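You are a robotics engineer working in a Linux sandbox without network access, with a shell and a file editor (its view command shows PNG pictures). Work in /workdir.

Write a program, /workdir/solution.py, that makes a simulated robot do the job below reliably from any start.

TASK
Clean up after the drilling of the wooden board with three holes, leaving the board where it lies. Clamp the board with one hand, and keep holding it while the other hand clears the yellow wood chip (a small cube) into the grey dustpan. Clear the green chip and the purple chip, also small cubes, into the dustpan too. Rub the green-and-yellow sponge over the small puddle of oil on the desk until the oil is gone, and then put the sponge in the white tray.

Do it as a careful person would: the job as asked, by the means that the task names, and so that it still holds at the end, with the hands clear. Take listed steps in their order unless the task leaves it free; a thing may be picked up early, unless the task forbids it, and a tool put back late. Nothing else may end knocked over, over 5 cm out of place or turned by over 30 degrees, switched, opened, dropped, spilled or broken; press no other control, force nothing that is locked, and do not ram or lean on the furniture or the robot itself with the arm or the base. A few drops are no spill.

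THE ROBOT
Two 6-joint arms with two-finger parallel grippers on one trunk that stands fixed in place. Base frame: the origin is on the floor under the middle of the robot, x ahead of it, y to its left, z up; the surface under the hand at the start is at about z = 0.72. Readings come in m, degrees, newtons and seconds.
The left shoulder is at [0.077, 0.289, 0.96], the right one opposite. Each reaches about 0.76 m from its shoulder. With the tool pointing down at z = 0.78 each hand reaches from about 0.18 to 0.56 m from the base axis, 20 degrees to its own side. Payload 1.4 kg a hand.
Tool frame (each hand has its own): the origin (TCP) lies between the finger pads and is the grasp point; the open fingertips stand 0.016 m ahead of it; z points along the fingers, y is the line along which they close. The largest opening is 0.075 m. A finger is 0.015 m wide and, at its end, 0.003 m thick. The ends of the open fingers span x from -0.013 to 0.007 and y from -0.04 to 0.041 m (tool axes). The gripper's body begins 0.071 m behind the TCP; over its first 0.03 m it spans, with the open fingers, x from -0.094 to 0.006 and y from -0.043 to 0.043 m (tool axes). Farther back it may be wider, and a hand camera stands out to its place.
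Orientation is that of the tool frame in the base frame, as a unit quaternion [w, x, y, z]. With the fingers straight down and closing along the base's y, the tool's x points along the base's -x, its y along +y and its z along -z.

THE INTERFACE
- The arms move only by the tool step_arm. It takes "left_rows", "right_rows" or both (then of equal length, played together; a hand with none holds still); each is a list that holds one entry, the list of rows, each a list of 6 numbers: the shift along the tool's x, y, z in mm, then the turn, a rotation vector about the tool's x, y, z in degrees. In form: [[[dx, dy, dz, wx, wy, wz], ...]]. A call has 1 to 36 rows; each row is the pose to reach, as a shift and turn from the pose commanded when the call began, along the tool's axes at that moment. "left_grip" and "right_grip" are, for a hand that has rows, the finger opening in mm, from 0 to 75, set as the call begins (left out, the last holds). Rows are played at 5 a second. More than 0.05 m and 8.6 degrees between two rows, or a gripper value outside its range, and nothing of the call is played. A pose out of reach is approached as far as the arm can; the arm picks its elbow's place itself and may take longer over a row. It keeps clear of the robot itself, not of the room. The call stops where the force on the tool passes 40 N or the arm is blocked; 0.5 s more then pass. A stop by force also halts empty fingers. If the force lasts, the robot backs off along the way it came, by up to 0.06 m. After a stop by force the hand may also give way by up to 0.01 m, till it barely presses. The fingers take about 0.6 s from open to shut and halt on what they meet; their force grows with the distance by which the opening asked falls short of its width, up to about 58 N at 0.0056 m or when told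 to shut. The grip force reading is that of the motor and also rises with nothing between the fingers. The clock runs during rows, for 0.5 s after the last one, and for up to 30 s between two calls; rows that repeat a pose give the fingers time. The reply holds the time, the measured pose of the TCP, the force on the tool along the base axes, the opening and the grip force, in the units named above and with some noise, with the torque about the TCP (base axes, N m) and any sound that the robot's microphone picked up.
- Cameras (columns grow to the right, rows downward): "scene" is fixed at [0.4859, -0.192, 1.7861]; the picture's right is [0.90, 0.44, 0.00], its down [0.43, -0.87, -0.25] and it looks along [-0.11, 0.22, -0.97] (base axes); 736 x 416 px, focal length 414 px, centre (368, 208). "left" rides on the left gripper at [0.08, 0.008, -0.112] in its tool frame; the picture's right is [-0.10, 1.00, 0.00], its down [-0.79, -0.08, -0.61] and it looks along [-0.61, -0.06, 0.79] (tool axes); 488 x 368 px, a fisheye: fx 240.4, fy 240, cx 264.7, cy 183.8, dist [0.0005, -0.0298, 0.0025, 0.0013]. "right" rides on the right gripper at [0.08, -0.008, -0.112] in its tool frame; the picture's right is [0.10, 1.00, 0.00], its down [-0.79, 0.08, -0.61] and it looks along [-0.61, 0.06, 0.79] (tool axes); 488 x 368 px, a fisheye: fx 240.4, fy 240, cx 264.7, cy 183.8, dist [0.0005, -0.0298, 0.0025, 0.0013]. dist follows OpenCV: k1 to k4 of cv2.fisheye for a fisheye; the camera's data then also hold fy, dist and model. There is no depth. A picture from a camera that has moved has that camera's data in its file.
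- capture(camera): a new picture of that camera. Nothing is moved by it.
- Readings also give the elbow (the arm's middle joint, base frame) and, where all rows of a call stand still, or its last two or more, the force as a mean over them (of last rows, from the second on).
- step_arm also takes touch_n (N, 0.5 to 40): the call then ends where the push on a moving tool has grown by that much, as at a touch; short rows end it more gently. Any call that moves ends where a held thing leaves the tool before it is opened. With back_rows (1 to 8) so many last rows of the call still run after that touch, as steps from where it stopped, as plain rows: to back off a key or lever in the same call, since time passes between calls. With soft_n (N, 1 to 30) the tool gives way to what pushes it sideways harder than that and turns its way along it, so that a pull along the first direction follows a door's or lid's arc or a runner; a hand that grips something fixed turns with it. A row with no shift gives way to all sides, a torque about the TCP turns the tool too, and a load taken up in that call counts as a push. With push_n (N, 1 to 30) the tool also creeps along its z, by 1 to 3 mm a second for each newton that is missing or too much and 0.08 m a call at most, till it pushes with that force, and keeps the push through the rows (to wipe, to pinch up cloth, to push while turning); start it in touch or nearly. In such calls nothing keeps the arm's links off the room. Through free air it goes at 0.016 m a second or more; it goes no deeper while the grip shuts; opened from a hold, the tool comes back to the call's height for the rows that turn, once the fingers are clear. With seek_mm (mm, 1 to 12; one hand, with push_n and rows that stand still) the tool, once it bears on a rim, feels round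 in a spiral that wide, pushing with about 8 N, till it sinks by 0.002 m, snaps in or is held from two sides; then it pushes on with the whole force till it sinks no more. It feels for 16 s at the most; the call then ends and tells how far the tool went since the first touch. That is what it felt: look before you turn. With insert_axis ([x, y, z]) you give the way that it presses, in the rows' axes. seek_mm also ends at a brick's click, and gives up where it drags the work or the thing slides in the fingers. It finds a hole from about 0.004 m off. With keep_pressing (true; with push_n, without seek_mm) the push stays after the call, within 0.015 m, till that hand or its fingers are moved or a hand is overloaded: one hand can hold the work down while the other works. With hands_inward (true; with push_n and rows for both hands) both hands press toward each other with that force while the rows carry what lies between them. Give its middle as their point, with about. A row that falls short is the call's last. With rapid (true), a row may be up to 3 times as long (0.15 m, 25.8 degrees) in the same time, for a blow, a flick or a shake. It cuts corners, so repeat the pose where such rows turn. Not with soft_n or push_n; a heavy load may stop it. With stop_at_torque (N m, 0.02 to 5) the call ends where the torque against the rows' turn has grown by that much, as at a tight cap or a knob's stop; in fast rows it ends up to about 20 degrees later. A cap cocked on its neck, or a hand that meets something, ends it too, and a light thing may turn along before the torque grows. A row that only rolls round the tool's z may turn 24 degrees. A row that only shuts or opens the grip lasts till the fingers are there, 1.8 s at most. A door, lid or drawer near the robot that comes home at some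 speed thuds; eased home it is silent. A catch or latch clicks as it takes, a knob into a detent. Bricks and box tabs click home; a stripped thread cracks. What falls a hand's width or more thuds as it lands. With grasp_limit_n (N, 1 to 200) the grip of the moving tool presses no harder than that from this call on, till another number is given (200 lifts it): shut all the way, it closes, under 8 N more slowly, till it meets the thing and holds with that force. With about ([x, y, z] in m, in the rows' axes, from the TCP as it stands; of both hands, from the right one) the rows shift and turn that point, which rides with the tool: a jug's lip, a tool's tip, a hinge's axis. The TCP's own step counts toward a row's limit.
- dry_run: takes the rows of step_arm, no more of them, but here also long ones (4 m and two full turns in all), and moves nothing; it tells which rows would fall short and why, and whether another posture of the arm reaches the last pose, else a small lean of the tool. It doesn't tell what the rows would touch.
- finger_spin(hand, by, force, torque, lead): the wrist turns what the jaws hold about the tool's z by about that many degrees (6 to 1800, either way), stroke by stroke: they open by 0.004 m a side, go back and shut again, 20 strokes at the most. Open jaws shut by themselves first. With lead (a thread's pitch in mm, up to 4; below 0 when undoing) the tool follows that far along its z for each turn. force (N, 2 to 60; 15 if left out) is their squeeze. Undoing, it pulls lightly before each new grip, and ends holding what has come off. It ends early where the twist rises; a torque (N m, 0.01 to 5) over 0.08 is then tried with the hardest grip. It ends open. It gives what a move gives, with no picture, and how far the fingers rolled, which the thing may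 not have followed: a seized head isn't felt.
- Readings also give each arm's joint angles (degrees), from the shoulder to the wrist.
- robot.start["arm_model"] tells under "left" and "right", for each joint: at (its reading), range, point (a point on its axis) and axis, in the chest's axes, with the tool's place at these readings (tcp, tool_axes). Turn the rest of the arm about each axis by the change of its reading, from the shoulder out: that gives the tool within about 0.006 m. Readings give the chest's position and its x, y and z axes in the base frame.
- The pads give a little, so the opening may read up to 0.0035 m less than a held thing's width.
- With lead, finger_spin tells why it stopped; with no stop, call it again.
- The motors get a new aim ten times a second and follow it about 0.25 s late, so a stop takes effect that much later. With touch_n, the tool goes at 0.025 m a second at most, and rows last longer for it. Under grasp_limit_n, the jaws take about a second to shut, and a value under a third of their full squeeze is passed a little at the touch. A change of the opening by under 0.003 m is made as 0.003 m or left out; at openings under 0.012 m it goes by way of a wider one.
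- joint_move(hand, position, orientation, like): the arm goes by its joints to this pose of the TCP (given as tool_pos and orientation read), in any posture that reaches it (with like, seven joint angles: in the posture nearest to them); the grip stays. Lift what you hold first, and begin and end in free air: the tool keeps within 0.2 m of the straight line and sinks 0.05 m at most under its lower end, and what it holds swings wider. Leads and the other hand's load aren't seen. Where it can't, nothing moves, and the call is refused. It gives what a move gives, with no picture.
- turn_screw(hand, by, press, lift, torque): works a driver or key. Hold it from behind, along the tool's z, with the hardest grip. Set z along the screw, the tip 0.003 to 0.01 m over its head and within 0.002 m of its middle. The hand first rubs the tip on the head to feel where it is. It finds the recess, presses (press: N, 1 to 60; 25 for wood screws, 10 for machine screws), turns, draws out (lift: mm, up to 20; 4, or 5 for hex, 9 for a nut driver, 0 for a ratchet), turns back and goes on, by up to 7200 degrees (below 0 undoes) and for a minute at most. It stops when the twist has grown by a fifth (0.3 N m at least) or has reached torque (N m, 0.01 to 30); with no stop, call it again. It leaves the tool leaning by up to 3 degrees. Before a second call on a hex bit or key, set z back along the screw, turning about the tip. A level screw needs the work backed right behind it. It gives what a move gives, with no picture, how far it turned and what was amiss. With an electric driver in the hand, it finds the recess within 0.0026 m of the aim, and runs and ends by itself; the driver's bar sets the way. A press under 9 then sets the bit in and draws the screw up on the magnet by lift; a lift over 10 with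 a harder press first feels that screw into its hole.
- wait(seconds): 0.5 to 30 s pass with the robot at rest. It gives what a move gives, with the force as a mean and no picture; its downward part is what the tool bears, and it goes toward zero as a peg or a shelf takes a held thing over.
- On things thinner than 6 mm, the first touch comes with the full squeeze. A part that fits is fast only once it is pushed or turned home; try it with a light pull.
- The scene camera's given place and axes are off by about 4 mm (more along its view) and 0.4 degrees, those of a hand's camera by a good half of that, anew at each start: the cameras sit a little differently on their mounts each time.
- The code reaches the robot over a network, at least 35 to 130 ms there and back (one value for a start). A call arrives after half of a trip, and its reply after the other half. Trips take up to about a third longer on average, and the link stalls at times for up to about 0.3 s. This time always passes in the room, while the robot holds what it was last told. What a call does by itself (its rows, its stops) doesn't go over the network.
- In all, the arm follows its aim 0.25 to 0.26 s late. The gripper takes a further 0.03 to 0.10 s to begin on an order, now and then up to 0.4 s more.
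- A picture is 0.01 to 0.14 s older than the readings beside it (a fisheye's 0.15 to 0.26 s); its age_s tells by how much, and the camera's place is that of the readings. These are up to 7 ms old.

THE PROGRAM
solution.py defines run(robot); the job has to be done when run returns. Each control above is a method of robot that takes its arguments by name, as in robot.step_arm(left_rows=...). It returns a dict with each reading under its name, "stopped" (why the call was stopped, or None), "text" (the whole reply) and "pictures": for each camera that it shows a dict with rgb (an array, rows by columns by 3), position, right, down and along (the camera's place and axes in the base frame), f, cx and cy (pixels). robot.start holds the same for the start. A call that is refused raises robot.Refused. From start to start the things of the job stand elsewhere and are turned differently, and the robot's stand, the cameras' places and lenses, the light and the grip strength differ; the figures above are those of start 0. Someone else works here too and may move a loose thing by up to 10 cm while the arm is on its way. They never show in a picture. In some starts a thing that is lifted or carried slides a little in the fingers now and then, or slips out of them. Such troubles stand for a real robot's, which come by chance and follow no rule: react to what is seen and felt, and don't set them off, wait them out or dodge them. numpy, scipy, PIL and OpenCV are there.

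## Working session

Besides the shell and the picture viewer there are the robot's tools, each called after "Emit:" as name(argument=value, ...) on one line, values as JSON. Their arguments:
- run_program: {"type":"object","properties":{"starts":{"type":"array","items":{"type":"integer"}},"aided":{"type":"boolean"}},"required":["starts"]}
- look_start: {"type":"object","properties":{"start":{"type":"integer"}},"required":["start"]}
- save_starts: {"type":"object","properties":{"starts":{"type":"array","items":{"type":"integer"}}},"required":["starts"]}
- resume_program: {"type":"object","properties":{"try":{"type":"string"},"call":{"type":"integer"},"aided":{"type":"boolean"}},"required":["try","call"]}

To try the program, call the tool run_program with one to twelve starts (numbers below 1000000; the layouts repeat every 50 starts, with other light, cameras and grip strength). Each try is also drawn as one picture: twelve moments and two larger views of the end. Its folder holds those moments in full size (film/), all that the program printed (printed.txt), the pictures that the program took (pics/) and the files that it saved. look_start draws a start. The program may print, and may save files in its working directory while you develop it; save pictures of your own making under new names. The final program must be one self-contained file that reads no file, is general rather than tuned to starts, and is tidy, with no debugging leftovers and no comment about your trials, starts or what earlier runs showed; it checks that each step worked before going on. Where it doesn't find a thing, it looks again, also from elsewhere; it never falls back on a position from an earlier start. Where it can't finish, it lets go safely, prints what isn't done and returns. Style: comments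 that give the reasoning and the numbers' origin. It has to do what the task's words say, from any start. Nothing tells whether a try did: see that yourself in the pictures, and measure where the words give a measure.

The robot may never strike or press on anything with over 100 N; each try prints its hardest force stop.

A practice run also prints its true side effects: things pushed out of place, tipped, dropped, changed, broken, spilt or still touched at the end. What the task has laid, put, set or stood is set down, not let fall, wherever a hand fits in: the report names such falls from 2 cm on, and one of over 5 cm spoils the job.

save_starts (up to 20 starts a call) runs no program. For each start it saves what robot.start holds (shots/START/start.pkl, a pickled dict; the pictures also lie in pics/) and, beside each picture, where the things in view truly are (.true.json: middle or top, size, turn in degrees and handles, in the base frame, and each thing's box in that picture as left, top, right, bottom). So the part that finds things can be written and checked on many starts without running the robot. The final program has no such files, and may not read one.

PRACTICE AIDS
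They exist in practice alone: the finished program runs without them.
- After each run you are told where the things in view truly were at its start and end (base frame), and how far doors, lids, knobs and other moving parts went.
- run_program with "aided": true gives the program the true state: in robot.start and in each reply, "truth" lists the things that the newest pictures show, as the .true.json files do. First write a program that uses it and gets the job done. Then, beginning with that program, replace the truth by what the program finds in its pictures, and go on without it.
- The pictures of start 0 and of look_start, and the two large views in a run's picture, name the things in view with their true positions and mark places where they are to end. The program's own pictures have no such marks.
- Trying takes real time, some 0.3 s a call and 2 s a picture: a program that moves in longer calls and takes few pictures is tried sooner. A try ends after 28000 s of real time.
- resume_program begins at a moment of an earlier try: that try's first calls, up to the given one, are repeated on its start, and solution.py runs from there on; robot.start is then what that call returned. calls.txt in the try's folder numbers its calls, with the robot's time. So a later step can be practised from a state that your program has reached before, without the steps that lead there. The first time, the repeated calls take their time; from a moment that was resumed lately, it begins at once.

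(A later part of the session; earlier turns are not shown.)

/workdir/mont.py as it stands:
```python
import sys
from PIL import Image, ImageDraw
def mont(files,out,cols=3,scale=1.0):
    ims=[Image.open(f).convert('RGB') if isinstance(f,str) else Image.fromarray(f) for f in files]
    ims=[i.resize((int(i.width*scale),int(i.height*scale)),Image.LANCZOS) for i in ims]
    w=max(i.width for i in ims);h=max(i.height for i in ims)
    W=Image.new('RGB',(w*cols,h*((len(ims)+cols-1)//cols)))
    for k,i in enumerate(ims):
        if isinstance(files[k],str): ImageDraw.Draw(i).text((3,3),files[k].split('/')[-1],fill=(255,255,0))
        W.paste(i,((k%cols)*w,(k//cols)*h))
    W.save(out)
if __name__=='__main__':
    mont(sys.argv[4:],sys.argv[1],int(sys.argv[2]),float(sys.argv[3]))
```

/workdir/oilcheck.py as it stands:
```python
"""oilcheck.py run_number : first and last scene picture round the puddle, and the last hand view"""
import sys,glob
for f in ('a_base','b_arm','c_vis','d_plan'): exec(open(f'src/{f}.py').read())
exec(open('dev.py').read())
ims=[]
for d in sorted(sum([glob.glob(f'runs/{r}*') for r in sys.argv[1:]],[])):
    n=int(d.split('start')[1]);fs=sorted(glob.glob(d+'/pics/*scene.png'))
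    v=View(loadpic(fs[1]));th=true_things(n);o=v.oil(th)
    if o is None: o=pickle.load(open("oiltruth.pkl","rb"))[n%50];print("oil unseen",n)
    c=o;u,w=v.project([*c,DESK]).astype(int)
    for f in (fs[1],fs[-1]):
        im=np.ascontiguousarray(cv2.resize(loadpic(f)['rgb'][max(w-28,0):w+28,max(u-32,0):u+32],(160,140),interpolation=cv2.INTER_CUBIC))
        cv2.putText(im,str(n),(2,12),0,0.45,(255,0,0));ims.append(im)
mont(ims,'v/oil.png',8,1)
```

```bash
cd /workdir && cat runs/046_start675/log.txt | cut -c1-200 | head -90; ls runs/046_start675/pics | head -60; python oilcheck.py 046
```

```text
  [1] 4.4 l n18 at [0.271 0.471 0.979] e [ 0.7  1.4 -0.9] 0.2 F [4. 2. 2.] o 74.9 g 0.0  
  [2] 7.6 r n12 at [ 0.271 -0.472  0.98 ] e [ 0.6 -2.1 -0.1] 0.4 F [ 3. -2.  1.] o 74.9 g 0.1  
  [3] capture scene
survey boa(0.647 -0.158 0.720 276) pan(0.591 0.167 0.720 -1) tra(0.419 -0.276 0.720 100) spo(0.654 -0.311 0.720 78) yel(0.578 -0.165 0.746 50) gre(0.402 -0.007 0.720 21) pur(0.666 -0.038 0.720 88) uns
plan left yellow 8.6 0.4s pick 1.2 [ 0.57  -0.158  0.765] h-40 l55 c0 partner 4.3 [ 0.628 -0.186  0.75 ] h+6 l28 c30 gap 30
  [4] 14.0 r n22 at [ 0.626 -0.182  0.839] e [-2.1  4.3 -0.5] 0.5 F [-3. -0.  0.] o 40.2 g 0.1  
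  [5] capture right
sight board [10.8  3.5  0. ] -3.3 dz 11.8 tilt [ 0.8 -5.2] share 1.00
  [6] 15.9 r n5 at [ 0.629 -0.184  0.802] e [1.9 0.9 2.5] 0.3 F [-1. -1.  2.] o 40.2 g 0.1  
  [7] 17.2 r n3 at [ 0.626 -0.186  0.775] e [-0.4 -1.1  0.5] 0.1 F [-5.  0.  2.] o 40.2 g 0.0  
  [8] capture right
sight board [-0.2 -2.4  0. ] 0.3 dz -1.2 tilt [-0.3 -0.7] share 0.95
  [9] 18.7 r n3 at [ 0.626 -0.185  0.749] e [-0.7  0.  -0.4] 0.5 F [-6.  1.  1.] o 40.2 g 0.1  
arrived board error [-11.  -1.  11.]
  [10] 21.6 r n1 at [ 0.631 -0.186  0.756]  F [11. -0.  0.] o 19.1 g 16.7 ['grasp_limit_n'] 
plan left yellow 4.7 0.1s pick 1.5 [ 0.571 -0.157  0.765] h-48 l55 c0 partner 0.0 [ 0.631 -0.186  0.756] h+7 l30 c31 gap 30
  [12] 30.2 l n36 at [ 0.537 -0.12   0.837] e [-0.7 -0.1 -2.7] 0.8 F [-1.  2.  1.] o 60.1 g 0.0  
  [13] capture left
sight yellow [  6.2 -18.9   0. ] 10.4 dz 8.5 tilt [-1.8 -0.5] share 0.70
  [14] 32.1 l n5 at [ 0.537 -0.121  0.802] e [1.1 0.4 2.1] 0.6 F [ 4. -2.  0.] o 60.1 g 0.0  
  [15] 33.5 l n3 at [ 0.552 -0.14   0.781] e [-0.9 -0.  -1.1] 0.3 F [-6.  6.  2.] o 60.1 g 0.1  
  [16] capture left
sight yellow [13.1 -4.9  0. ] 5.9 dz -8.2 tilt [-1.  1.] share 0.69
## Setback: as the left hand sees the yellow, it can't get there this way
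RECOVER 1
  [18] 35.4 l n1 at [ 0.539 -0.135  0.773]  F [-6.  6.  2.] o 60.1 g 0.0 ['grasp_limit_n'] 
  [19] 36.7 l n3 at [ 0.538 -0.126  0.803] e [ 1.3 -3.7  3. ] 0.7 F [ 4. -4. -1.] o 60.1 g 0.0  
  [21] 46.1 l n40 at [0.256 0.496 0.985] e [4.9 2.  5.1] 0.6 F [ 1.  1. -1.] o 60.1 g 0.1  
  [22] capture scene
survey boa(0.647 -0.158 0.720 276) pan(0.591 0.167 0.720 -1) tra(0.419 -0.276 0.720 100) spo(0.654 -0.311 0.720 78) yel(0.581 -0.173 0.746 56) gre(0.402 -0.007 0.720 21) pur(0.666 -0.038 0.720 87) uns
plan left yellow 15.6 0.4s pick 9.0 [ 0.564 -0.161  0.773] h-26 l64 c-20 partner 0.0 [ 0.628 -0.186  0.75 ] h+6 l28 c30 gap 30
plan left yellow 15.6 1.0s pick 9.0 [ 0.564 -0.161  0.773] h-26 l64 c-20 partner 0.0 [ 0.628 -0.186  0.75 ] h+6 l28 c30 gap 30
plan left yellow 15.6 0.2s pick 9.0 [ 0.564 -0.161  0.773] h-26 l64 c-20 partner 0.0 [ 0.631 -0.186  0.755] h+7 l29 c31 gap 30
  [24] 56.7 l n38 at [ 0.517 -0.127  0.834] e [-2.3  2.8 -4.8] 0.7 F [-4.  4.  1.] o 60.1 g 0.1  
  [25] capture left
sight yellow [8.  2.9 0. ] -18.8 dz 12.4 tilt [-2.8 -0.9] share 0.77
## Setback: the yellow has been moved
RECOVER 2
  [28] 66.8 l n38 at [0.251 0.491 0.979] e [ 0.7 -2.5 -1.7] 0.8 F [ 1. -1.  0.] o 60.1 g 0.0  
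  [29] capture scene
survey boa(0.647 -0.158 0.720 276) pan(0.591 0.167 0.720 -1) tra(0.419 -0.276 0.720 100) spo(0.654 -0.311 0.720 78) yel(0.580 -0.176 0.746 56) gre(0.402 -0.007 0.720 21) pur(0.665 -0.038 0.720 87) uns
plan left yellow inf 0.3s None None
plan left yellow 20.6 0.9s pick 7.5 [ 0.565 -0.162  0.769] h-42 l60 c0 partner 9.6 [ 0.655 -0.187  0.764] h+37 l63 c40 gap 55
plan right yellow inf 0.1s None None
plan right yellow inf 2.6s None None
  [30] 71.8 r n1 at [ 0.631 -0.186  0.755]  F [-2. -1.  2.] o 41.0 g 0.0 ['grasp_limit_n'] 
  [31] 73.3 r n4 at [ 0.624 -0.182  0.794] e [-3.5  2.9 -5.9] 0.6 F [-9. -1. -1.] o 41.0 g 0.0  
  [32] 78.7 r n23 at [ 0.259 -0.471  0.994] e [-0.5  0.3  2.9] 0.5 F [ 3. -2.  2.] o 41.0 g 0.1  
  [34] 84.8 r n24 at [ 0.654 -0.185  0.854] e [-1.1  1.7  0.3] 0.5 F [-4.  0.  1.] o 0.0 g 35.0  
  [35] capture right
sight board [ 6.3 14.3  0. ] -3.9 dz 4.4 tilt [-0.7 -5.7] share 1.00
  [36] 86.4 r n4 at [ 0.652 -0.189  0.812] e [-1.3 -1.8 -1.8] 0.3 F [-6. -0.  1.] o 0.0 g 35.7  
  [37] 87.6 r n2 at [ 0.654 -0.187  0.789] e [1.1 0.7 0.4] 0.5 F [-6. -0.  2.] o 0.0 g 35.7  
  [38] capture right
sight board [-0.4 -3.1  0. ] 0.3 dz -3.4 tilt [ 0.6 -0.9] share 1.00
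  [39] 88.8 r n2 at [ 0.654 -0.188  0.786] e [ 0.4 -0.6 -2.7] 0.9 F [ 5. -0. -2.] o 0.0 g 36.0  
  [40] 90.0 r n2 at [ 0.657 -0.188  0.77 ] e [ 3.4 -0.5  6.6] 0.6 F [1. 0. 2.] o 0.0 g 35.4  
  [41] 90.9 r n1 at [ 0.65  -0.187  0.759] e [-3.5  0.7 -4.4] 0.5 F [-4.  0. -0.] o 0.0 g 35.6  
  [42] 91.9 r n1 at [ 0.656 -0.187  0.769] e [2.4 0.4 5.5] 0.4 F [1. 0. 1.] o 0.0 g 35.8  
  [43] 92.8 r n1 at [ 0.654 -0.188  0.764] e [ 0.3 -1.   0. ] 0.2 F [-3.  1.  0.] o 0.0 g 35.2  
arrived board error [-17. -12.  12.]
  [44] 95.2 r n0 at [ 0.649 -0.19   0.757] BEAR lead [-0.2  3.6  0.2  4.4 -4.  -1.2] F [-4.  1.  9.] o 0.0 g 35.3  
plan left yellow 11.9 0.1s pick 7.3 [ 0.564 -0.163  0.769] h-34 l60 c-10 partner 0.0 [ 0.649 -0.19   0.757] h+31 l59 c42 gap 41
  [46] 104.8 l n41 at [ 0.561 -0.16   0.852] e [-3.   2.4 -7.3] 0.7 F [-8.  8.  0.] o 60.1 g 0.1  
  [47] capture left
sight yellow NONE 0.7152354010513851
## Setback: the left hand doesn't see the yellow
RECOVER 3
  [50] 115.5 l n41 at [0.252 0.494 0.979] e [ 4.3  1.2 -1.6] 0.9 F [3. 1. 1.] o 60.1 g 0.1  
  [51] capture scene
survey boa(0.647 -0.158 0.720 276) pan(0.591 0.167 0.720 -1) tra(0.419 -0.276 0.720 100) spo(0.654 -0.311 0.720 78) gre(0.402 -0.007 0.720 21) pur(0.666 -0.038 0.720 88) yel(0.587 -0.157 0.746 11) uns
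plan left yellow 12.7 0.3s pick 7.9 [ 0.577 -0.139  0.769] h-64 l60 c10 partner 0.0 [ 0.655 -0.187  0.764] h+37 l63 c40 gap 54
plan left yellow 12.7 1.0s pick 7.9 [ 0.577 -0.139  0.769] h-64 l60 c10 partner 0.0 [ 0.655 -0.187  0.764] h+37 l63 c40 gap 54
plan left yellow 12.7 0.2s pick 7.9 [ 0.577 -0.139  0.769] h-64 l60 c10 partner 0.0 [ 0.649 -0.19   0.757] h+31 l59 c42 gap 54
  [53] 126.3 l n39 at [ 0.576 -0.14   0.857] e [-1.2 -1.6 -2.6] 0.5 F [ 3. -2. -0.] o 60.1 g 0.1  
  [54] capture left
sight yellow NONE 0.5
RECOVER 4
  [57] 136.9 l n40 at [0.248 0.495 0.976] e [ 0.6  2.4 -4.2] 0.7 F [3. 2. 0.] o 60.1 g 0.0  
  [58] capture scene
survey boa(0.647 -0.158 0.720 276) pan(0.591 0.167 0.720 -1) tra(0.419 -0.276 0.720 100) spo(0.654 -0.311 0.720 78) gre(0.402 -0.007 0.720 22) pur(0.666 -0.038 0.720 87) yel(0.586 -0.156 0.746 21) uns
plan left yellow 10.7 0.3s pick 6.8 [ 0.574 -0.14   0.769] h-54 l60 c0 partner 0.0 [ 0.655 -0.187  0.764] h+37 l63 c40 gap 60
plan left yellow 10.7 0.9s pick 6.8 [ 0.574 -0.14   0.769] h-54 l60 c0 partner 0.0 [ 0.655 -0.187  0.764] h+37 l63 c40 gap 60
plan right yellow inf 0.1s None None
plan right yellow inf 2.6s None None
plan left yellow 10.7 0.1s pick 6.8 [ 0.574 -0.14   0.769] h-54 l60 c0 partner 0.0 [ 0.649 -0.19   0.757] h+31 l59 c42 gap 60
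  [60] 150.3 l n40 at [ 0.565 -0.143  0.856] e [-9.3 -2.9 -3.7] 1.1 F [-7.  5.  1.] o 60.1 g 0.0  
  [61] capture left
sight yellow [-35.7  23.3   0. ] -24.8 dz 9.4 tilt [0.1 0.6] share 0.70
RECOVER 5
000_left.json
000_left.png
000_right.json
000_right.png
000_scene.json
000_scene.png
004_scene.json
004_scene.png
007_right.json
007_right.png
010_right.json
010_right.png
017_left.json
017_left.png
021_left.json
021_left.png
028_scene.json
028_scene.png
032_left.json
032_left.png
037_scene.json
037_scene.png
046_right.json
046_right.png
049_right.json
049_right.png
061_left.json
061_left.png
067_scene.json
067_scene.png
071_left.json
071_left.png
076_scene.json
076_scene.png
080_left.json
080_left.png
085_scene.json
085_scene.png
089_left.json
089_left.png
094_scene.json
094_scene.png
098_left.json
098_left.png
103_scene.json
103_scene.png
107_left.json
107_left.png
118_left.json
118_left.png
121_left.json
121_left.png
129_left.json
129_left.png
137_left.json
137_left.png
140_scene.json
140_scene.png
143_left.json
143_left.png
```

```bash
cd /workdir && P=runs/046_start675/pics; python mont.py v/a.png 3 1.0 $P/017_left.png $P/021_left.png $P/032_left.png $P/061_left.png $P/071_left.png $P/080_left.png
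```

```text
(no output)
```

View /workdir/v/a.png

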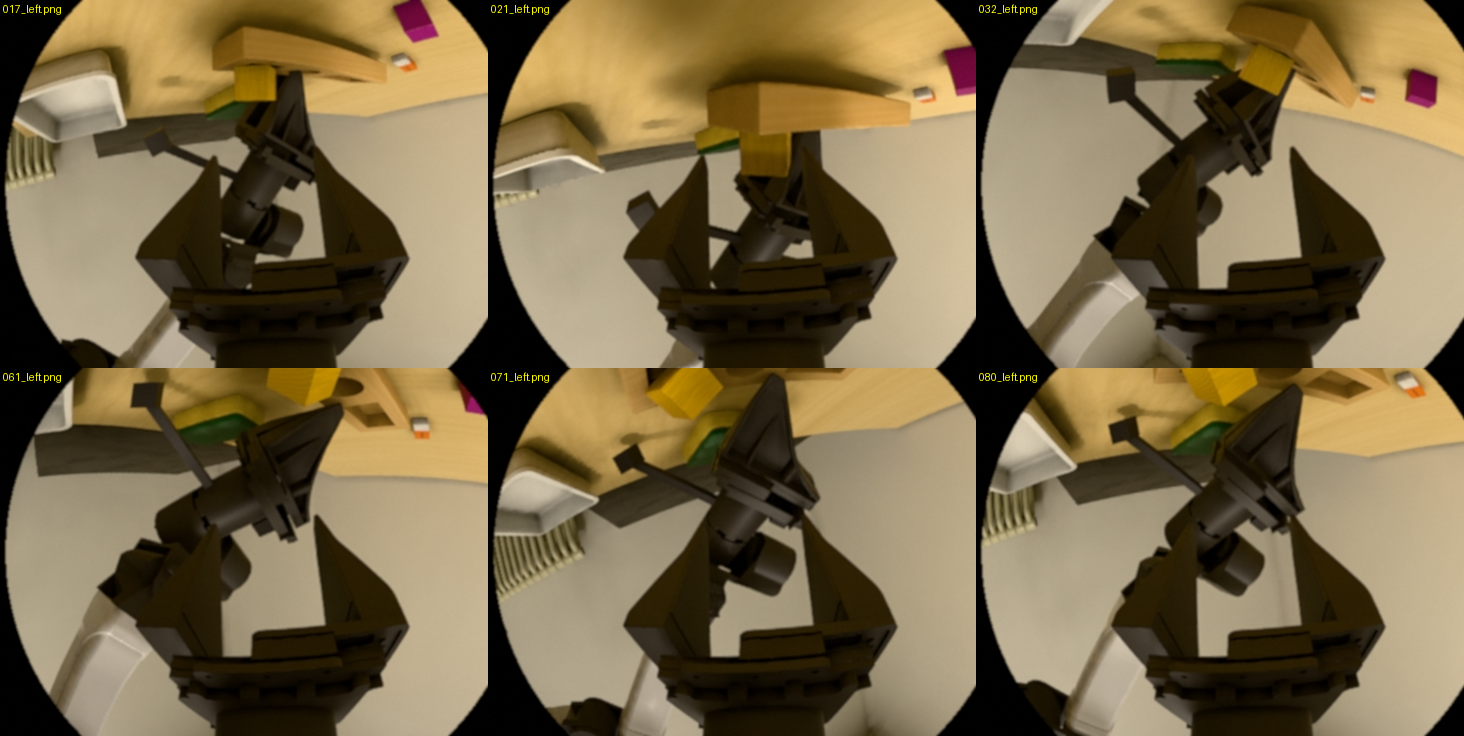

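View /workdir/v/oil.png

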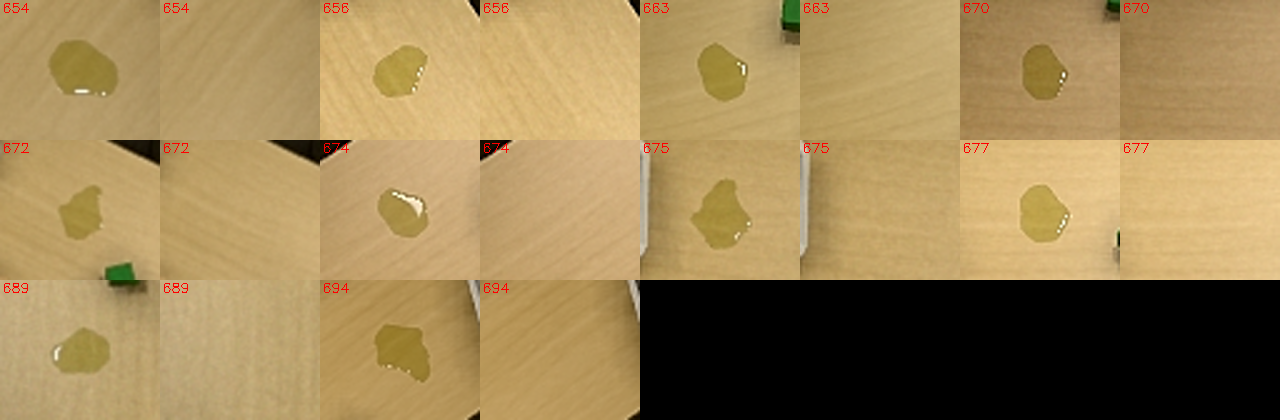

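```bash
cd /workdir && cat src/c_vis.py
```

```text
# ---------------------------------------------------------------- the things' shapes
# All in the thing's own frame (origin under its middle), measured in the cameras' pictures.

CHIPS = ("yellow", "green", "purple")
CHIP = 0.03                                   # edge of a chip
BOARD = (0.064, 0.2, 0.026)
SPONGE = (0.09, 0.06, 0.032)
PAN_FLOOR, TRAY_FLOOR = 0.005, 0.004
SQUARE_HOLE, ROUND_HOLE, OBLONG_HOLE = -0.07, -0.014, 0.054    # along the board; all 0.034 wide


def corners(x, y, z0, z1):
    return grid((-x / 2, x / 2), (-y / 2, y / 2), (z0, z1)).T


def rounded(x, y, r, z):
    a = np.radians([0, 45, 90])
    quarter = np.c_[x / 2 - r + r * np.cos(a), y / 2 - r + r * np.sin(a), [z] * 3]
    return np.vstack([quarter * [i, j, 1] for i in (1, -1) for j in (1, -1)])


def ring(points):
    return np.stack([points, np.roll(points, -1, 0)], 1)


def board_rims():
    """The rims of the holes, and for each piece of rim the middle of its hole. The square one comes last."""
    a = np.radians(np.arange(0, 360, 30))
    square = np.array([[-1, -1, 0], [1, -1, 0], [1, 1, 0], [-1, 1, 0]])
    circle = 0.0174 * np.c_[np.cos(a), np.sin(a), 0 * a]
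    middles = np.array([[0, y, BOARD[2]] for y in [OBLONG_HOLE] * 4 + [ROUND_HOLE] * 12 + [SQUARE_HOLE] * 4])
    return np.vstack([ring(square * [0.017, 0.032, 0]), ring(circle), ring(square * 0.017)]) + middles[:, None], middles


RIMS = board_rims()
HULL = {name: corners(CHIP, CHIP, 0, CHIP) for name in CHIPS}
HULL["board"] = corners(BOARD[0], BOARD[1], 0, BOARD[2])
HULL["sponge"] = np.vstack([rounded(0.092, 0.062, 0.007, z) for z in (0.026, 0.032)])   # its green layer
HULL["foam"] = np.vstack([rounded(0.09, 0.06, 0.007, z) for z in (0.006, 0.032)])       # its yellow layer, if it lies upside down
HULL["tray"] = rounded(0.169, 0.119, 0.015, 0.032)               # its rim; the walls mirror the wood
HULL["pan"] = np.array([[x, y, z] for y in (-0.121, 0.121)       # the lip is at +x, the handle at -x
                        for x, z in ((-0.082, 0), (-0.08, 0.051), (0, 0.043), (0.132, 0.002))])
# The point that a thing's patch of colour is centred on, and that patch's area from above.
PATCH = {name: ((0, 0, CHIP / 2), 0.0011) for name in CHIPS}
PATCH.update(board=((0, OBLONG_HOLE, BOARD[2]), 0.0021), sponge=((0, 0, 0.03), 0.0057), foam=((0, 0, 0.025), 0.0065),
             tray=((0, 0, 0.02), 0.018), pan=((0, 0, 0.01), 0.038))
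SYMMETRY = dict({name: 90 for name in CHIPS}, board=360, pan=360, sponge=180, foam=180, tray=180)
# The mix of red, green and blue that is higher inside a thing's outline than on the desk.
CONTRAST = dict(yellow=(0.2, 0.85, -1), green=(-1, 0, 0), purple=(0, -1, 0), sponge=(-1, 0, 0), foam=(0, 1, -1),
                tray=(-0.7, 0, 0.7), pan=(-1, 0, 0.2), board=(0, -1, 0))
ALIKE = dict(yellow=["sponge"], green=["sponge"], sponge=["green"], foam=["yellow"])
PUDDLE_AREA, PUDDLE_RADIUS = 0.0016, 0.045    # what a puddle measures; 7 mm more than it reaches
WORK_AREA = np.array([[0.12, -0.5], [0.92, 0.5]])              # about what the two arms reach
WINDOW = np.ones((5, 5), np.uint8)            # the pixels over which a sharp edge is blurred


def outline(name, place, eye, covered=True):
    """A thing's edges as seen from eye, in its own frame, and for each a point on its inner side."""
    if name == "board":                       # wood on wood: only the holes stand out, unless a chip covers one
        return [part[:-4] if covered else part for part in RIMS]
    V = HULL[name]
    d = V - apply(inv(placed(place)), eye)
    z = d.mean(0) / np.linalg.norm(d.mean(0))
    across = np.linalg.svd(z[None])[2][1:]
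    flat = d @ across.T / np.maximum(d @ z, 1e-3)[:, None]
    order = cv2.convexHull(flat.astype(np.float32), returnPoints=False)[:, 0]
    return ring(V[order]), np.tile(V.mean(0), (len(order), 1))


def surface(things, name, xy):
    """Height of what the named thing rests on at xy."""
    for base, low, high, top in (("board", (-0.032, -0.1), (0.032, 0.1), BOARD[2]),
                                 ("pan", (-0.08, -0.12), (0.1, 0.12), PAN_FLOOR),
                                 ("tray", (-0.073, -0.048), (0.073, 0.048), TRAY_FLOOR)):
        if name not in ("board", "pan", "tray") and base in things:
            p = apply(inv(placed(things[base])), [xy[0], xy[1], 0])[:2]
            if within(p, (low, high)):
                return DESK + top
    return DESK


# ---------------------------------------------------------------- seeing

def sample(image, uv):
    uv = np.asarray(uv, np.float32)
    flat = uv.reshape(len(uv), -1, 2)
    out = cv2.remap(image, flat, None, cv2.INTER_LINEAR, borderMode=cv2.BORDER_REPLICATE)
    return out.reshape(uv.shape[:-1] + image.shape[2:])


def contours(mask, least):
    """The outlines of those patches that are at least so many pixels thick."""
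    mask = cv2.morphologyEx(mask.astype(np.uint8), cv2.MORPH_OPEN, np.ones((least, least), np.uint8))
    return cv2.findContours(mask, cv2.RETR_EXTERNAL, cv2.CHAIN_APPROX_NONE)[0]


def within(points, bounds):
    return np.all(points > bounds[0]) and np.all(points < bounds[1])


def camera_pose(picture):
    u, _, vt = np.linalg.svd(np.stack([picture["right"], picture["down"], picture["along"]], 1))
    return pose(picture["position"], u @ vt)


class View:
    """One picture. Colours are taken relative to the desk's, which undoes light and colour cast."""

    def __init__(self, picture, arms=(), error=0.0, mount=None, opening=0.0, desk=None):
        self.rgb = np.asarray(picture["rgb"])
        self.T = shifted(camera_pose(picture), error)
        self.f = np.array([picture["f"], picture.get("fy", picture["f"])], float)
        self.c = np.array([picture["cx"], picture["cy"]], float)
        self.k = np.array(picture["dist"], float) if picture.get("model") == "fisheye" else None
        self.tool = None if mount is None else self.T @ inv(mount)
        self.doubt = 10 if mount is None else 54                 # px; a hand is off by up to 6 degrees and 25 mm
        self.covered = True                   # whether the yellow chip may lie on the board's square hole
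        image = cv2.GaussianBlur(self.rgb.astype(np.float32), (0, 0), 0.8) + 2
        self.open = np.zeros(image.shape[:2], np.float32)        # 1 where the desk can be seen
        self.open[3:-3, 3:-3] = 1
        for *middle, radius in arms:
            ahead = apply(inv(self.T), middle)[2]
            if ahead > 2 * radius:
                cv2.circle(self.open, self.project(middle).round().astype(int), int(self.f[0] * (radius + 0.006) / ahead), 0, -1)
        if mount is not None:
            self.open[self.own_hand(mount, opening) > 0] = 0
            v, u = np.indices(self.open.shape)
            self.open[np.hypot(u - self.c[0], v - self.c[1]) > 1.04 * self.f[0]] = 0      # beyond the lens's circle
        if desk is None:                      # a camera's first picture shows more wood on the desk than anything else
            uv = self.project(grid(np.arange(0.3, 0.9, 0.02), np.arange(-0.3, 0.4, 0.02), [DESK]).T)
            colours = sample(image, uv)[sample(self.open, uv) == 1]
            desk = np.median(colours[colours[:, 1] > 0.6 * np.percentile(colours[:, 1], 75)], 0)
        r, g, b = np.moveaxis(image / desk, -1, 0)
        wood = (self.open > 0) & (g > 0.5) & (r > 0.8 * b) & (r < 1.75 * b) & (r > 0.78 * g) & (r < 1.26 * g)
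        self.desk = np.median(image[wood], 0) if wood.any() else desk
        self.image = image / self.desk
        logs = np.log(self.image + 0.02)
        self.light = logs[..., 1]
        self.red, self.blue = logs[..., 0] - self.light, logs[..., 2] - self.light
        self.tint = self.blue + 1.2 * self.red                   # low on oil, but not in shade, which also reddens
        self.pale = self.blue > 0.2 + 0.35 * np.clip(self.light, 0, 0.35)     # more so than the desk's sheen

    def correct(self, tilt):
        """Takes over the hand's true tilt as a look from nearby has shown it."""
        true = pose(self.tool[:3, 3], tilt @ self.tool[:3, :3])
        self.T, self.tool, self.doubt = true @ inv(self.tool) @ self.T, true, 24

    def project(self, points, T=None):
        T = self.T if T is None else T
        X = (np.asarray(points, float) - T[:3, 3]) @ T[:3, :3]
        if self.k is None:
            return X[..., :2] / X[..., 2:] * self.f + self.c
        r = np.maximum(np.hypot(X[..., 0], X[..., 1]), 1e-9)
        angle = np.minimum(np.arctan2(r, X[..., 2]), 1.8)        # the lens model folds back farther out
        return X[..., :2] * (angle * self.stretch(angle) / r)[..., None] * self.f + self.c

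    def stretch(self, angle):
        return np.polyval(np.r_[self.k[::-1], 1], angle ** 2)

    def on_plane(self, uv, z):
        """Where the rays of these pixels meet the level z (far off, for rays that don't)."""
        m = (np.asarray(uv, float) - self.c) / self.f
        ahead = np.ones_like(m[..., :1])
        if self.k is not None:
            angle = bent = np.maximum(np.linalg.norm(m, axis=-1, keepdims=True), 1e-9)
            for _ in range(8):
                angle = bent / self.stretch(angle)
            m, ahead = m * np.sin(angle) / bent, np.cos(angle)
        d = np.concatenate([m, ahead], -1) @ self.T[:3, :3].T
        return self.T[:3, 3] + d * (z - self.T[2, 3]) / np.minimum(d[..., 2:], -1e-3)

    def own_hand(self, mount, opening):
        """The pixels that the camera's own gripper covers."""
        finger = np.array([[0.008, 0, 0.017], [-0.012, 0, 0.017], [0.008, 0.004, 0.017], [0.008, 0.025, -0.055],
                           [0.008, 0.025, -0.066], [0.008, 0, -0.066], [-0.094, 0, -0.06]]) + [0, opening / 2, 0]
        body = grid((0.009, -0.094), (-0.055, 0.055), (-0.062, -0.2)).T
        mask = np.zeros(self.rgb.shape[:2], np.uint8)
        for V in (finger, finger * [1, -1, 1], body):
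            dense = np.linspace(V[:, None], V[None], 5).reshape(-1, 3)
            cv2.fillConvexPoly(mask, cv2.convexHull(self.project(dense, mount).round().astype(np.int32)), 1)
        return cv2.dilate(mask, np.ones((9, 9), np.uint8))

    def colour(self, name):
        """The pixels that have the thing's colour. The limits lie about halfway to the desk's."""
        light, red, blue = self.light, self.red, self.blue
        if name == "purple":
            return (red > 0.45) & (blue > 0.6) & (light + red > -1.7)
        if name in ("green", "sponge"):
            return (red < -0.5) & (light > -1.9)
        if name == "yellow":                  # in the shade, lit by the desk, wood is nearly as yellow
            return (blue < -0.8 + np.clip(1.75 * light, -0.7, 0)) & (np.abs(red - 0.1) < 0.22) & (light > -1.3)
        if name == "foam":
            return (self.tint < -0.3 + 0.6 * np.minimum(light, 0)) & (np.abs(red) < 0.25) & (light > -1.3)
        if name == "board":                   # a hole: wood, darker than all within a hole's width
            width = int(0.05 * self.f[0] / (self.T[2, 3] - DESK)) | 1
            around = cv2.morphologyEx(light, cv2.MORPH_CLOSE, cv2.getStructuringElement(cv2.MORPH_ELLIPSE, (width, width)))
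            return (light < around - 0.2) & (blue < 0.15) & (red > 0)
        return self.pale & (red < 0) & (light > -0.9)            # the pan's and the tray's grey

    def patches(self, name):
        """Middles of the patches of colour that are about the thing's size."""
        anchor, area = PATCH[name]
        found = []
        for contour in contours(self.colour(name) * self.open, 3):
            points = self.on_plane(contour[:, 0], DESK + anchor[2])
            m = cv2.moments((points[:, :2] * 1000).astype(np.float32))
            if 0.2 < m["m00"] * 1e-6 / area < (4 if name in CHIPS else 2):
                xy = np.array([m["m10"], m["m01"]]) / m["m00"] / 1000
                if within(xy, WORK_AREA):
                    found.append(self.project([xy[0], xy[1], DESK + anchor[2]]))
        return found

    def edge_samples(self, name, place, T=None):
        """Points along the outline: in the thing's frame, in the picture, and their outward normals."""
        T = self.T if T is None else T
        at = placed(place)
        edges, inner = outline(name, place, T[:3, 3], self.covered)
        ends = self.project(apply(at, edges), T)
        counts = np.clip(np.linalg.norm(ends[:, 1] - ends[:, 0], axis=1) / 3, 1, 12).astype(int)
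        k = np.repeat(np.arange(len(edges)), counts)
        along = edges[k, 1] - edges[k, 0]
        P = edges[k, 0] + np.concatenate([0.1 + 0.8 * (np.arange(n) + 0.5) / n for n in counts])[:, None] * along
        uv = self.project(apply(at, P), T)
        t = self.project(apply(at, P + 0.01 * along), T) - uv
        N = np.c_[t[:, 1], -t[:, 0]] / np.maximum(np.linalg.norm(t, axis=1, keepdims=True), 1e-9)
        inward = self.project(apply(at, P + 0.01 * (inner[k] - P)), T) - uv
        return P, uv, N * -np.sign((inward * N).sum(1))[:, None]

    def match(self, name, guesses, span):
        """Slides the outline of each guessed place by up to span pixels; gives the best score, place and shift."""
        if name == "board":
            inside = -np.clip(self.light, -1.2, 0.4) / 0.25
        elif name == "pan":                   # grey, or the black of its lip and shaded walls
            inside = self.pale | (self.light < -1.1)
        else:
            inside = self.colour(name)
        blur = 1.0 if self.tool is None else 1.8                 # a hand's unknown tilt distorts the outline
        inside = cv2.GaussianBlur(inside.astype(np.float32), (0, 0), blur)
        steps = np.linspace(-span, span, 2 * int(np.ceil(span / 2)) + 1)
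        shifts = grid(steps, steps).T[:, None]
        best = (-1.0, None, None)
        for place in guesses:
            at = placed(place)
            _, uv, N = self.edge_samples(name, place)
            seen = sample(self.open, uv + shifts)
            step = np.clip(sample(inside, uv - 2.5 * blur * N + shifts) - sample(inside, uv + 2.5 * blur * N + shifts), -0.3, 1)
            score = (step * seen).sum(1) / np.maximum(seen.sum(1), 0.4 * len(uv))
            if name == "pan":                 # its outline is nearly square: the black lip tells the front
                lip, floor = (sample(self.light, self.project(apply(at, grid([x], (-0.08, -0.04, 0, 0.04, 0.08), [0.004]).T)) + shifts)
                              for x in (0.11, 0.06))
                score = 0.7 * score + 0.3 * np.clip(floor - lip, 0, 1).mean(1)
            score -= 0.04 * np.linalg.norm(shifts[:, 0], axis=1) / span      # no sliding along a half-hidden outline
            i = score.argmax()
            if score[i] > best[0]:
                best = (score[i], place, shifts[i, 0])
        return best

    def edges_near(self, name, place, T, reach):
        """For each point of the outline the sharpest step of colour within reach pixels across it."""
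        P, uv, N = self.edge_samples(name, place, T)
        steps = np.arange(-reach - 1, reach + 1.01, 0.5)
        profile = sample(self.image, uv[:, None] + steps[:, None] * N[:, None]) @ np.array(CONTRAST[name])
        drop, at = profile[:, :-4] - profile[:, 4:], steps[2:-2]
        i = np.clip((drop * np.exp(-0.5 * (at / reach) ** 2)).argmax(1), 1, len(at) - 2)
        a, b, c = (drop[np.arange(len(drop)), i + j] for j in (-1, 0, 1))
        offset = at[i] + 0.5 * np.clip(0.5 * (a - c) / np.minimum(a - 2 * b + c, -1e-6), -1, 1)
        seen = sample(self.open, uv) > 0.99
        return P, uv + offset[:, None] * N, N, seen * np.clip((b - 0.03) / 0.07, 0, 1), seen

    def fit(self, name, place, shift):
        """Fits the thing's place to its edges. A hand's true height and tilt differ from the readings
        by some mm and degrees, so they are fitted too. Gives the share of the outline that fits,
        the place, and the true pose of the camera."""
        pivot = (self.T if self.tool is None else self.tool)[:3, 3]
        spread = np.r_[0.05, 0.05, 0.5, (0.009, 0.045, 0.045) if self.tool is not None else (1e-6,) * 3]

        def unpack(x):
            R = Rotation.from_rotvec([x[4], x[5], 0]).as_matrix()
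            camera = pose(pivot + R @ (self.T[:3, 3] - pivot) + x[3] * UP, R @ self.T[:3, :3])
            return place + [x[0], x[1], 0, x[2]], camera

        def miss(x):
            at, camera = unpack(x)
            return ((self.project(apply(placed(at), P), camera) - uv) * N).sum(1)

        def solve(x, weight, outlier):
            for _ in range(3):
                r = miss(x)
                J = np.stack([(miss(x + e) - r) / 1e-5 for e in np.eye(6) * 1e-5], 1)
                w = weight / (1 + (r / outlier) ** 2) ** 2 / 1.5 ** 2              # edges are good to 1.5 px
                x = x - np.linalg.solve(J.T @ (J * w[:, None]) + np.diag(spread ** -2.0), J.T @ (w * r) + x / spread ** 2)
            return x

        P, uv, N = self.edge_samples(name, place)
        uv = uv + shift
        x = solve(np.zeros(6), 0.1 * sample(self.open, uv) + 0.01, np.inf)         # first the outline as it was matched
        for reach in (10, 8, 6, 4, 2.5, 2.5) if self.tool is not None else (3, 2.5, 2):
            P, uv, N, weight, seen = self.edges_near(name, *unpack(x), reach)
            x = solve(x, weight, 0.35 * reach)
        share = (weight * (np.abs(miss(x)) < 1.3)).sum() / max(seen.sum(), 0.4 * len(seen))
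        return (share, *unpack(x))

    def find(self, name, things, expected=None, least=0.0):
        """Looks for a thing: all over the picture, or round the place where it is expected.
        Gives its place and the camera's true pose, or None. A find rates up to 2.5, a little more where expected,
        and has to rate least."""
        anchor = np.array(PATCH[name][0])
        self.covered = "yellow" not in things or things["yellow"][2] == DESK + BOARD[2]
        found = []

        def judge(score, place, shift, trust=0.0):
            if score > 0.45:
                share, place, camera = self.fit(name, place, shift)
                # A hand may see a thing beside what it is known to lie on.
                afloat = abs(place[2] - surface(things, name, place[:2])) > 0.01 and not (trust and self.tool is not None)
                # A corner of the sponge has the colours of two of the chips: neither may lie where the other is known to.
                pairs = [(things[other], place) if name in CHIPS else (place, things[other])
                         for other in ALIKE.get(name, ()) if other in things]
                mixed_up = any(np.all(np.abs(apply(inv(placed(sponge)), chip[:3])) < (0.05, 0.035, 1)) for sponge, chip in pairs)
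                astray = expected is not None and np.linalg.norm(place[:2] - expected[:2]) > 0.15    # it is moved by 0.1 m at most
                if share > 0.45 and not (afloat or mixed_up or astray):
                    in_view = sample(self.open, self.edge_samples(name, place, camera)[1]).mean()
                    found.append((score + share + 0.5 * in_view + trust, place, camera))

        if expected is not None:
            judge(*self.match(name, [expected + [0, 0, 0, a] for a in np.radians([-8, -4, 0, 4, 8])], self.doubt), trust=0.25)
        if not found or found[0][0] < 2.35:
            for uv in self.patches(name):
                z = surface(things, name, self.on_plane(uv, DESK + BOARD[2] + anchor[2]))
                if z != DESK + BOARD[2]:
                    z = surface(things, name, self.on_plane(uv, DESK + anchor[2]))
                middle = self.on_plane(uv, z + anchor[2])
                yaws = np.radians(np.arange(0, SYMMETRY[name], 6))
                guesses = [np.r_[(middle - turn(2, yaw) @ anchor)[:2], z, yaw] for yaw in yaws]
                span = {"pan": 0.04, "tray": 0.025}.get(name, 0.012) * self.f[0] / np.linalg.norm(middle - self.T[:3, 3])
                judge(*self.match(name, guesses, span))
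        rating, *best = max(found, key=lambda entry: entry[0], default=[-1])
        if name == "sponge" and not found:
            return self.find("foam", things, expected, least=1.9)
        return best if rating >= least else None

    def bare(self, things):
        """The pixels of the desk that neither an arm nor a known thing covers."""
        parts = contours((self.wood() & (self.light > -0.5)) * self.open, 7)      # the floor is brown too, but darker
        largest = max(map(cv2.contourArea, parts), default=0)
        mask = np.ones(self.open.shape, np.uint8)
        if largest:
            cv2.fillConvexPoly(mask, cv2.convexHull(np.vstack([c for c in parts if cv2.contourArea(c) > largest / 10])), 0)
        for name, place in things.items():
            for V in [HULL[name]] + [corners(sx, sy, 0, top) + [x, y, 0] for x, y, sx, sy, top in BOXES[name]]:
                V = apply(placed(place), V + 0.007 * np.sign(V - V.mean(0)))
                cv2.fillConvexPoly(mask, cv2.convexHull(self.project(V).round().astype(np.int32)), 1)
        return (self.open > 0) & (mask == 0)

    def wood(self):
        return (np.abs(self.red - 0.08) < 0.25) & (self.blue > -0.8) & ~self.pale & (self.light > -1)

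    def on_desk(self, contour):
        return self.on_plane(contour[:, 0], DESK)[:, :2].astype(np.float32)

    def oil(self, things):
        """The middle of the puddle, or None. Oil takes a third of the blue out of the wood's colour,
        and a glare may cover all of it but a thin rim. Shade and the light thrown by yellow things
        look much the same, but only oil has a sharp rim with dry wood round most of it."""
        bare = self.bare(things)
        size = 0.05 * self.f[0] / (self.T[2, 3] - DESK)
        desk = bare & (np.abs(self.red - 0.05) < 0.28) & (self.blue > -0.9) & (self.blue < 0.6) & (self.light > -1)
        wet = np.zeros_like(desk)
        for _ in range(2):                    # compared with the dry wood round about
            dry = (desk & ~wet).astype(np.float32)
            light, tint = (values - cv2.GaussianBlur(values * dry, (0, 0), size) / (cv2.GaussianBlur(dry, (0, 0), size) + 1e-6)
                           for values in (self.light, self.tint))
            glare = bare & (light > 0.05) & (light + tint > 0.2) & (self.blue > 0.1)
            wet = glare | desk & (tint < -0.15) & (np.abs(light) < 0.3)
        dry = (desk & ~wet & (np.abs(light) < 0.25)).astype(np.float32)
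        deepest = cv2.erode(self.tint, WINDOW)
        sharp = cv2.morphologyEx(self.tint + light * glare, cv2.MORPH_GRADIENT, WINDOW) > 0.15
        best = (0.5, None)                    # the share of the outline that is such a rim
        for contour in contours(cv2.morphologyEx(wet.astype(np.uint8), cv2.MORPH_CLOSE, WINDOW), 3):
            points = self.on_desk(contour)
            if PUDDLE_AREA / 2 < cv2.contourArea(points) < 3 * PUDDLE_AREA and within(points, WORK_AREA):
                (u, v), outward = contour[:, 0].T, contour[:, 0] - contour.mean(0)
                outside = contour[:, 0] + 5 * outward / np.linalg.norm(outward, axis=1, keepdims=True)
                rim = sharp[v, u] & (sample(dry, outside) == 1) & (sample(self.tint, outside) > deepest[v, u] + 0.08)
                if rim.mean() > best[0]:
                    best = (rim.mean(), (points[rim].min(0) + points[rim].max(0)) / 2)
        return best[1]

    def stains(self, things, middle):
        """The points near middle where the tint changes sharply, as at the rim of what is left of a puddle.
        A fleck of 8 mm changes it by 0.23 in the scene picture; the wood's and the camera's grain by 0.09 at most."""
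        change = cv2.morphologyEx(self.tint, cv2.MORPH_GRADIENT, WINDOW)
        v, u = np.nonzero((change > 0.13) & (cv2.erode(self.bare(things).astype(np.uint8), WINDOW) > 0))
        points = self.on_plane(np.c_[u, v], DESK)[:, :2]
        return points[np.linalg.norm(points - middle, axis=1) < PUDDLE_RADIUS]

    def hides(self, balls, middle):
        """Whether any of the balls is in the way of the view of a puddle."""
        depth = apply(inv(self.T), np.vstack([balls[:, :3], [*middle, DESK]]))[:, 2]
        off = np.linalg.norm(self.project(balls[:, :3]) - self.project([*middle, DESK]), axis=1) / self.f[0]
        return np.any(off < (balls[:, 3] + 0.015) / depth[:-1] + PUDDLE_RADIUS / depth[-1])

    def clutter(self, things):
        """Boxes round whatever else shows on the desk that is neither wood nor shade. Heights can't
        be seen from above, so a thing is taken to be as high as it is wide, up to 0.06 m."""
        foreign = self.pale | (np.abs(self.red - 0.08) > 0.3) | (self.blue < -1.1) | (self.light < -1.5)
        known = np.array([place[:2] for place in things.values()]).reshape(-1, 2)
        boxes = []
        for contour in contours(self.bare(things) & foreign, 4):
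            points = self.on_desk(contour)
            (x, y), size, yaw = cv2.minAreaRect(points)
            covers = np.abs((known - (x, y)) @ turn(2, np.radians(yaw))[:2, :2]) < np.array(size) / 2 + 0.02
            if any(within(p, WORK_AREA) for p in points) and not covers.all(1).any():
                boxes.append((x, y, np.radians(yaw), size[0] / 2, size[1] / 2, DESK + min(*size, 0.06)))
        return np.reshape(boxes, (-1, 6))
```

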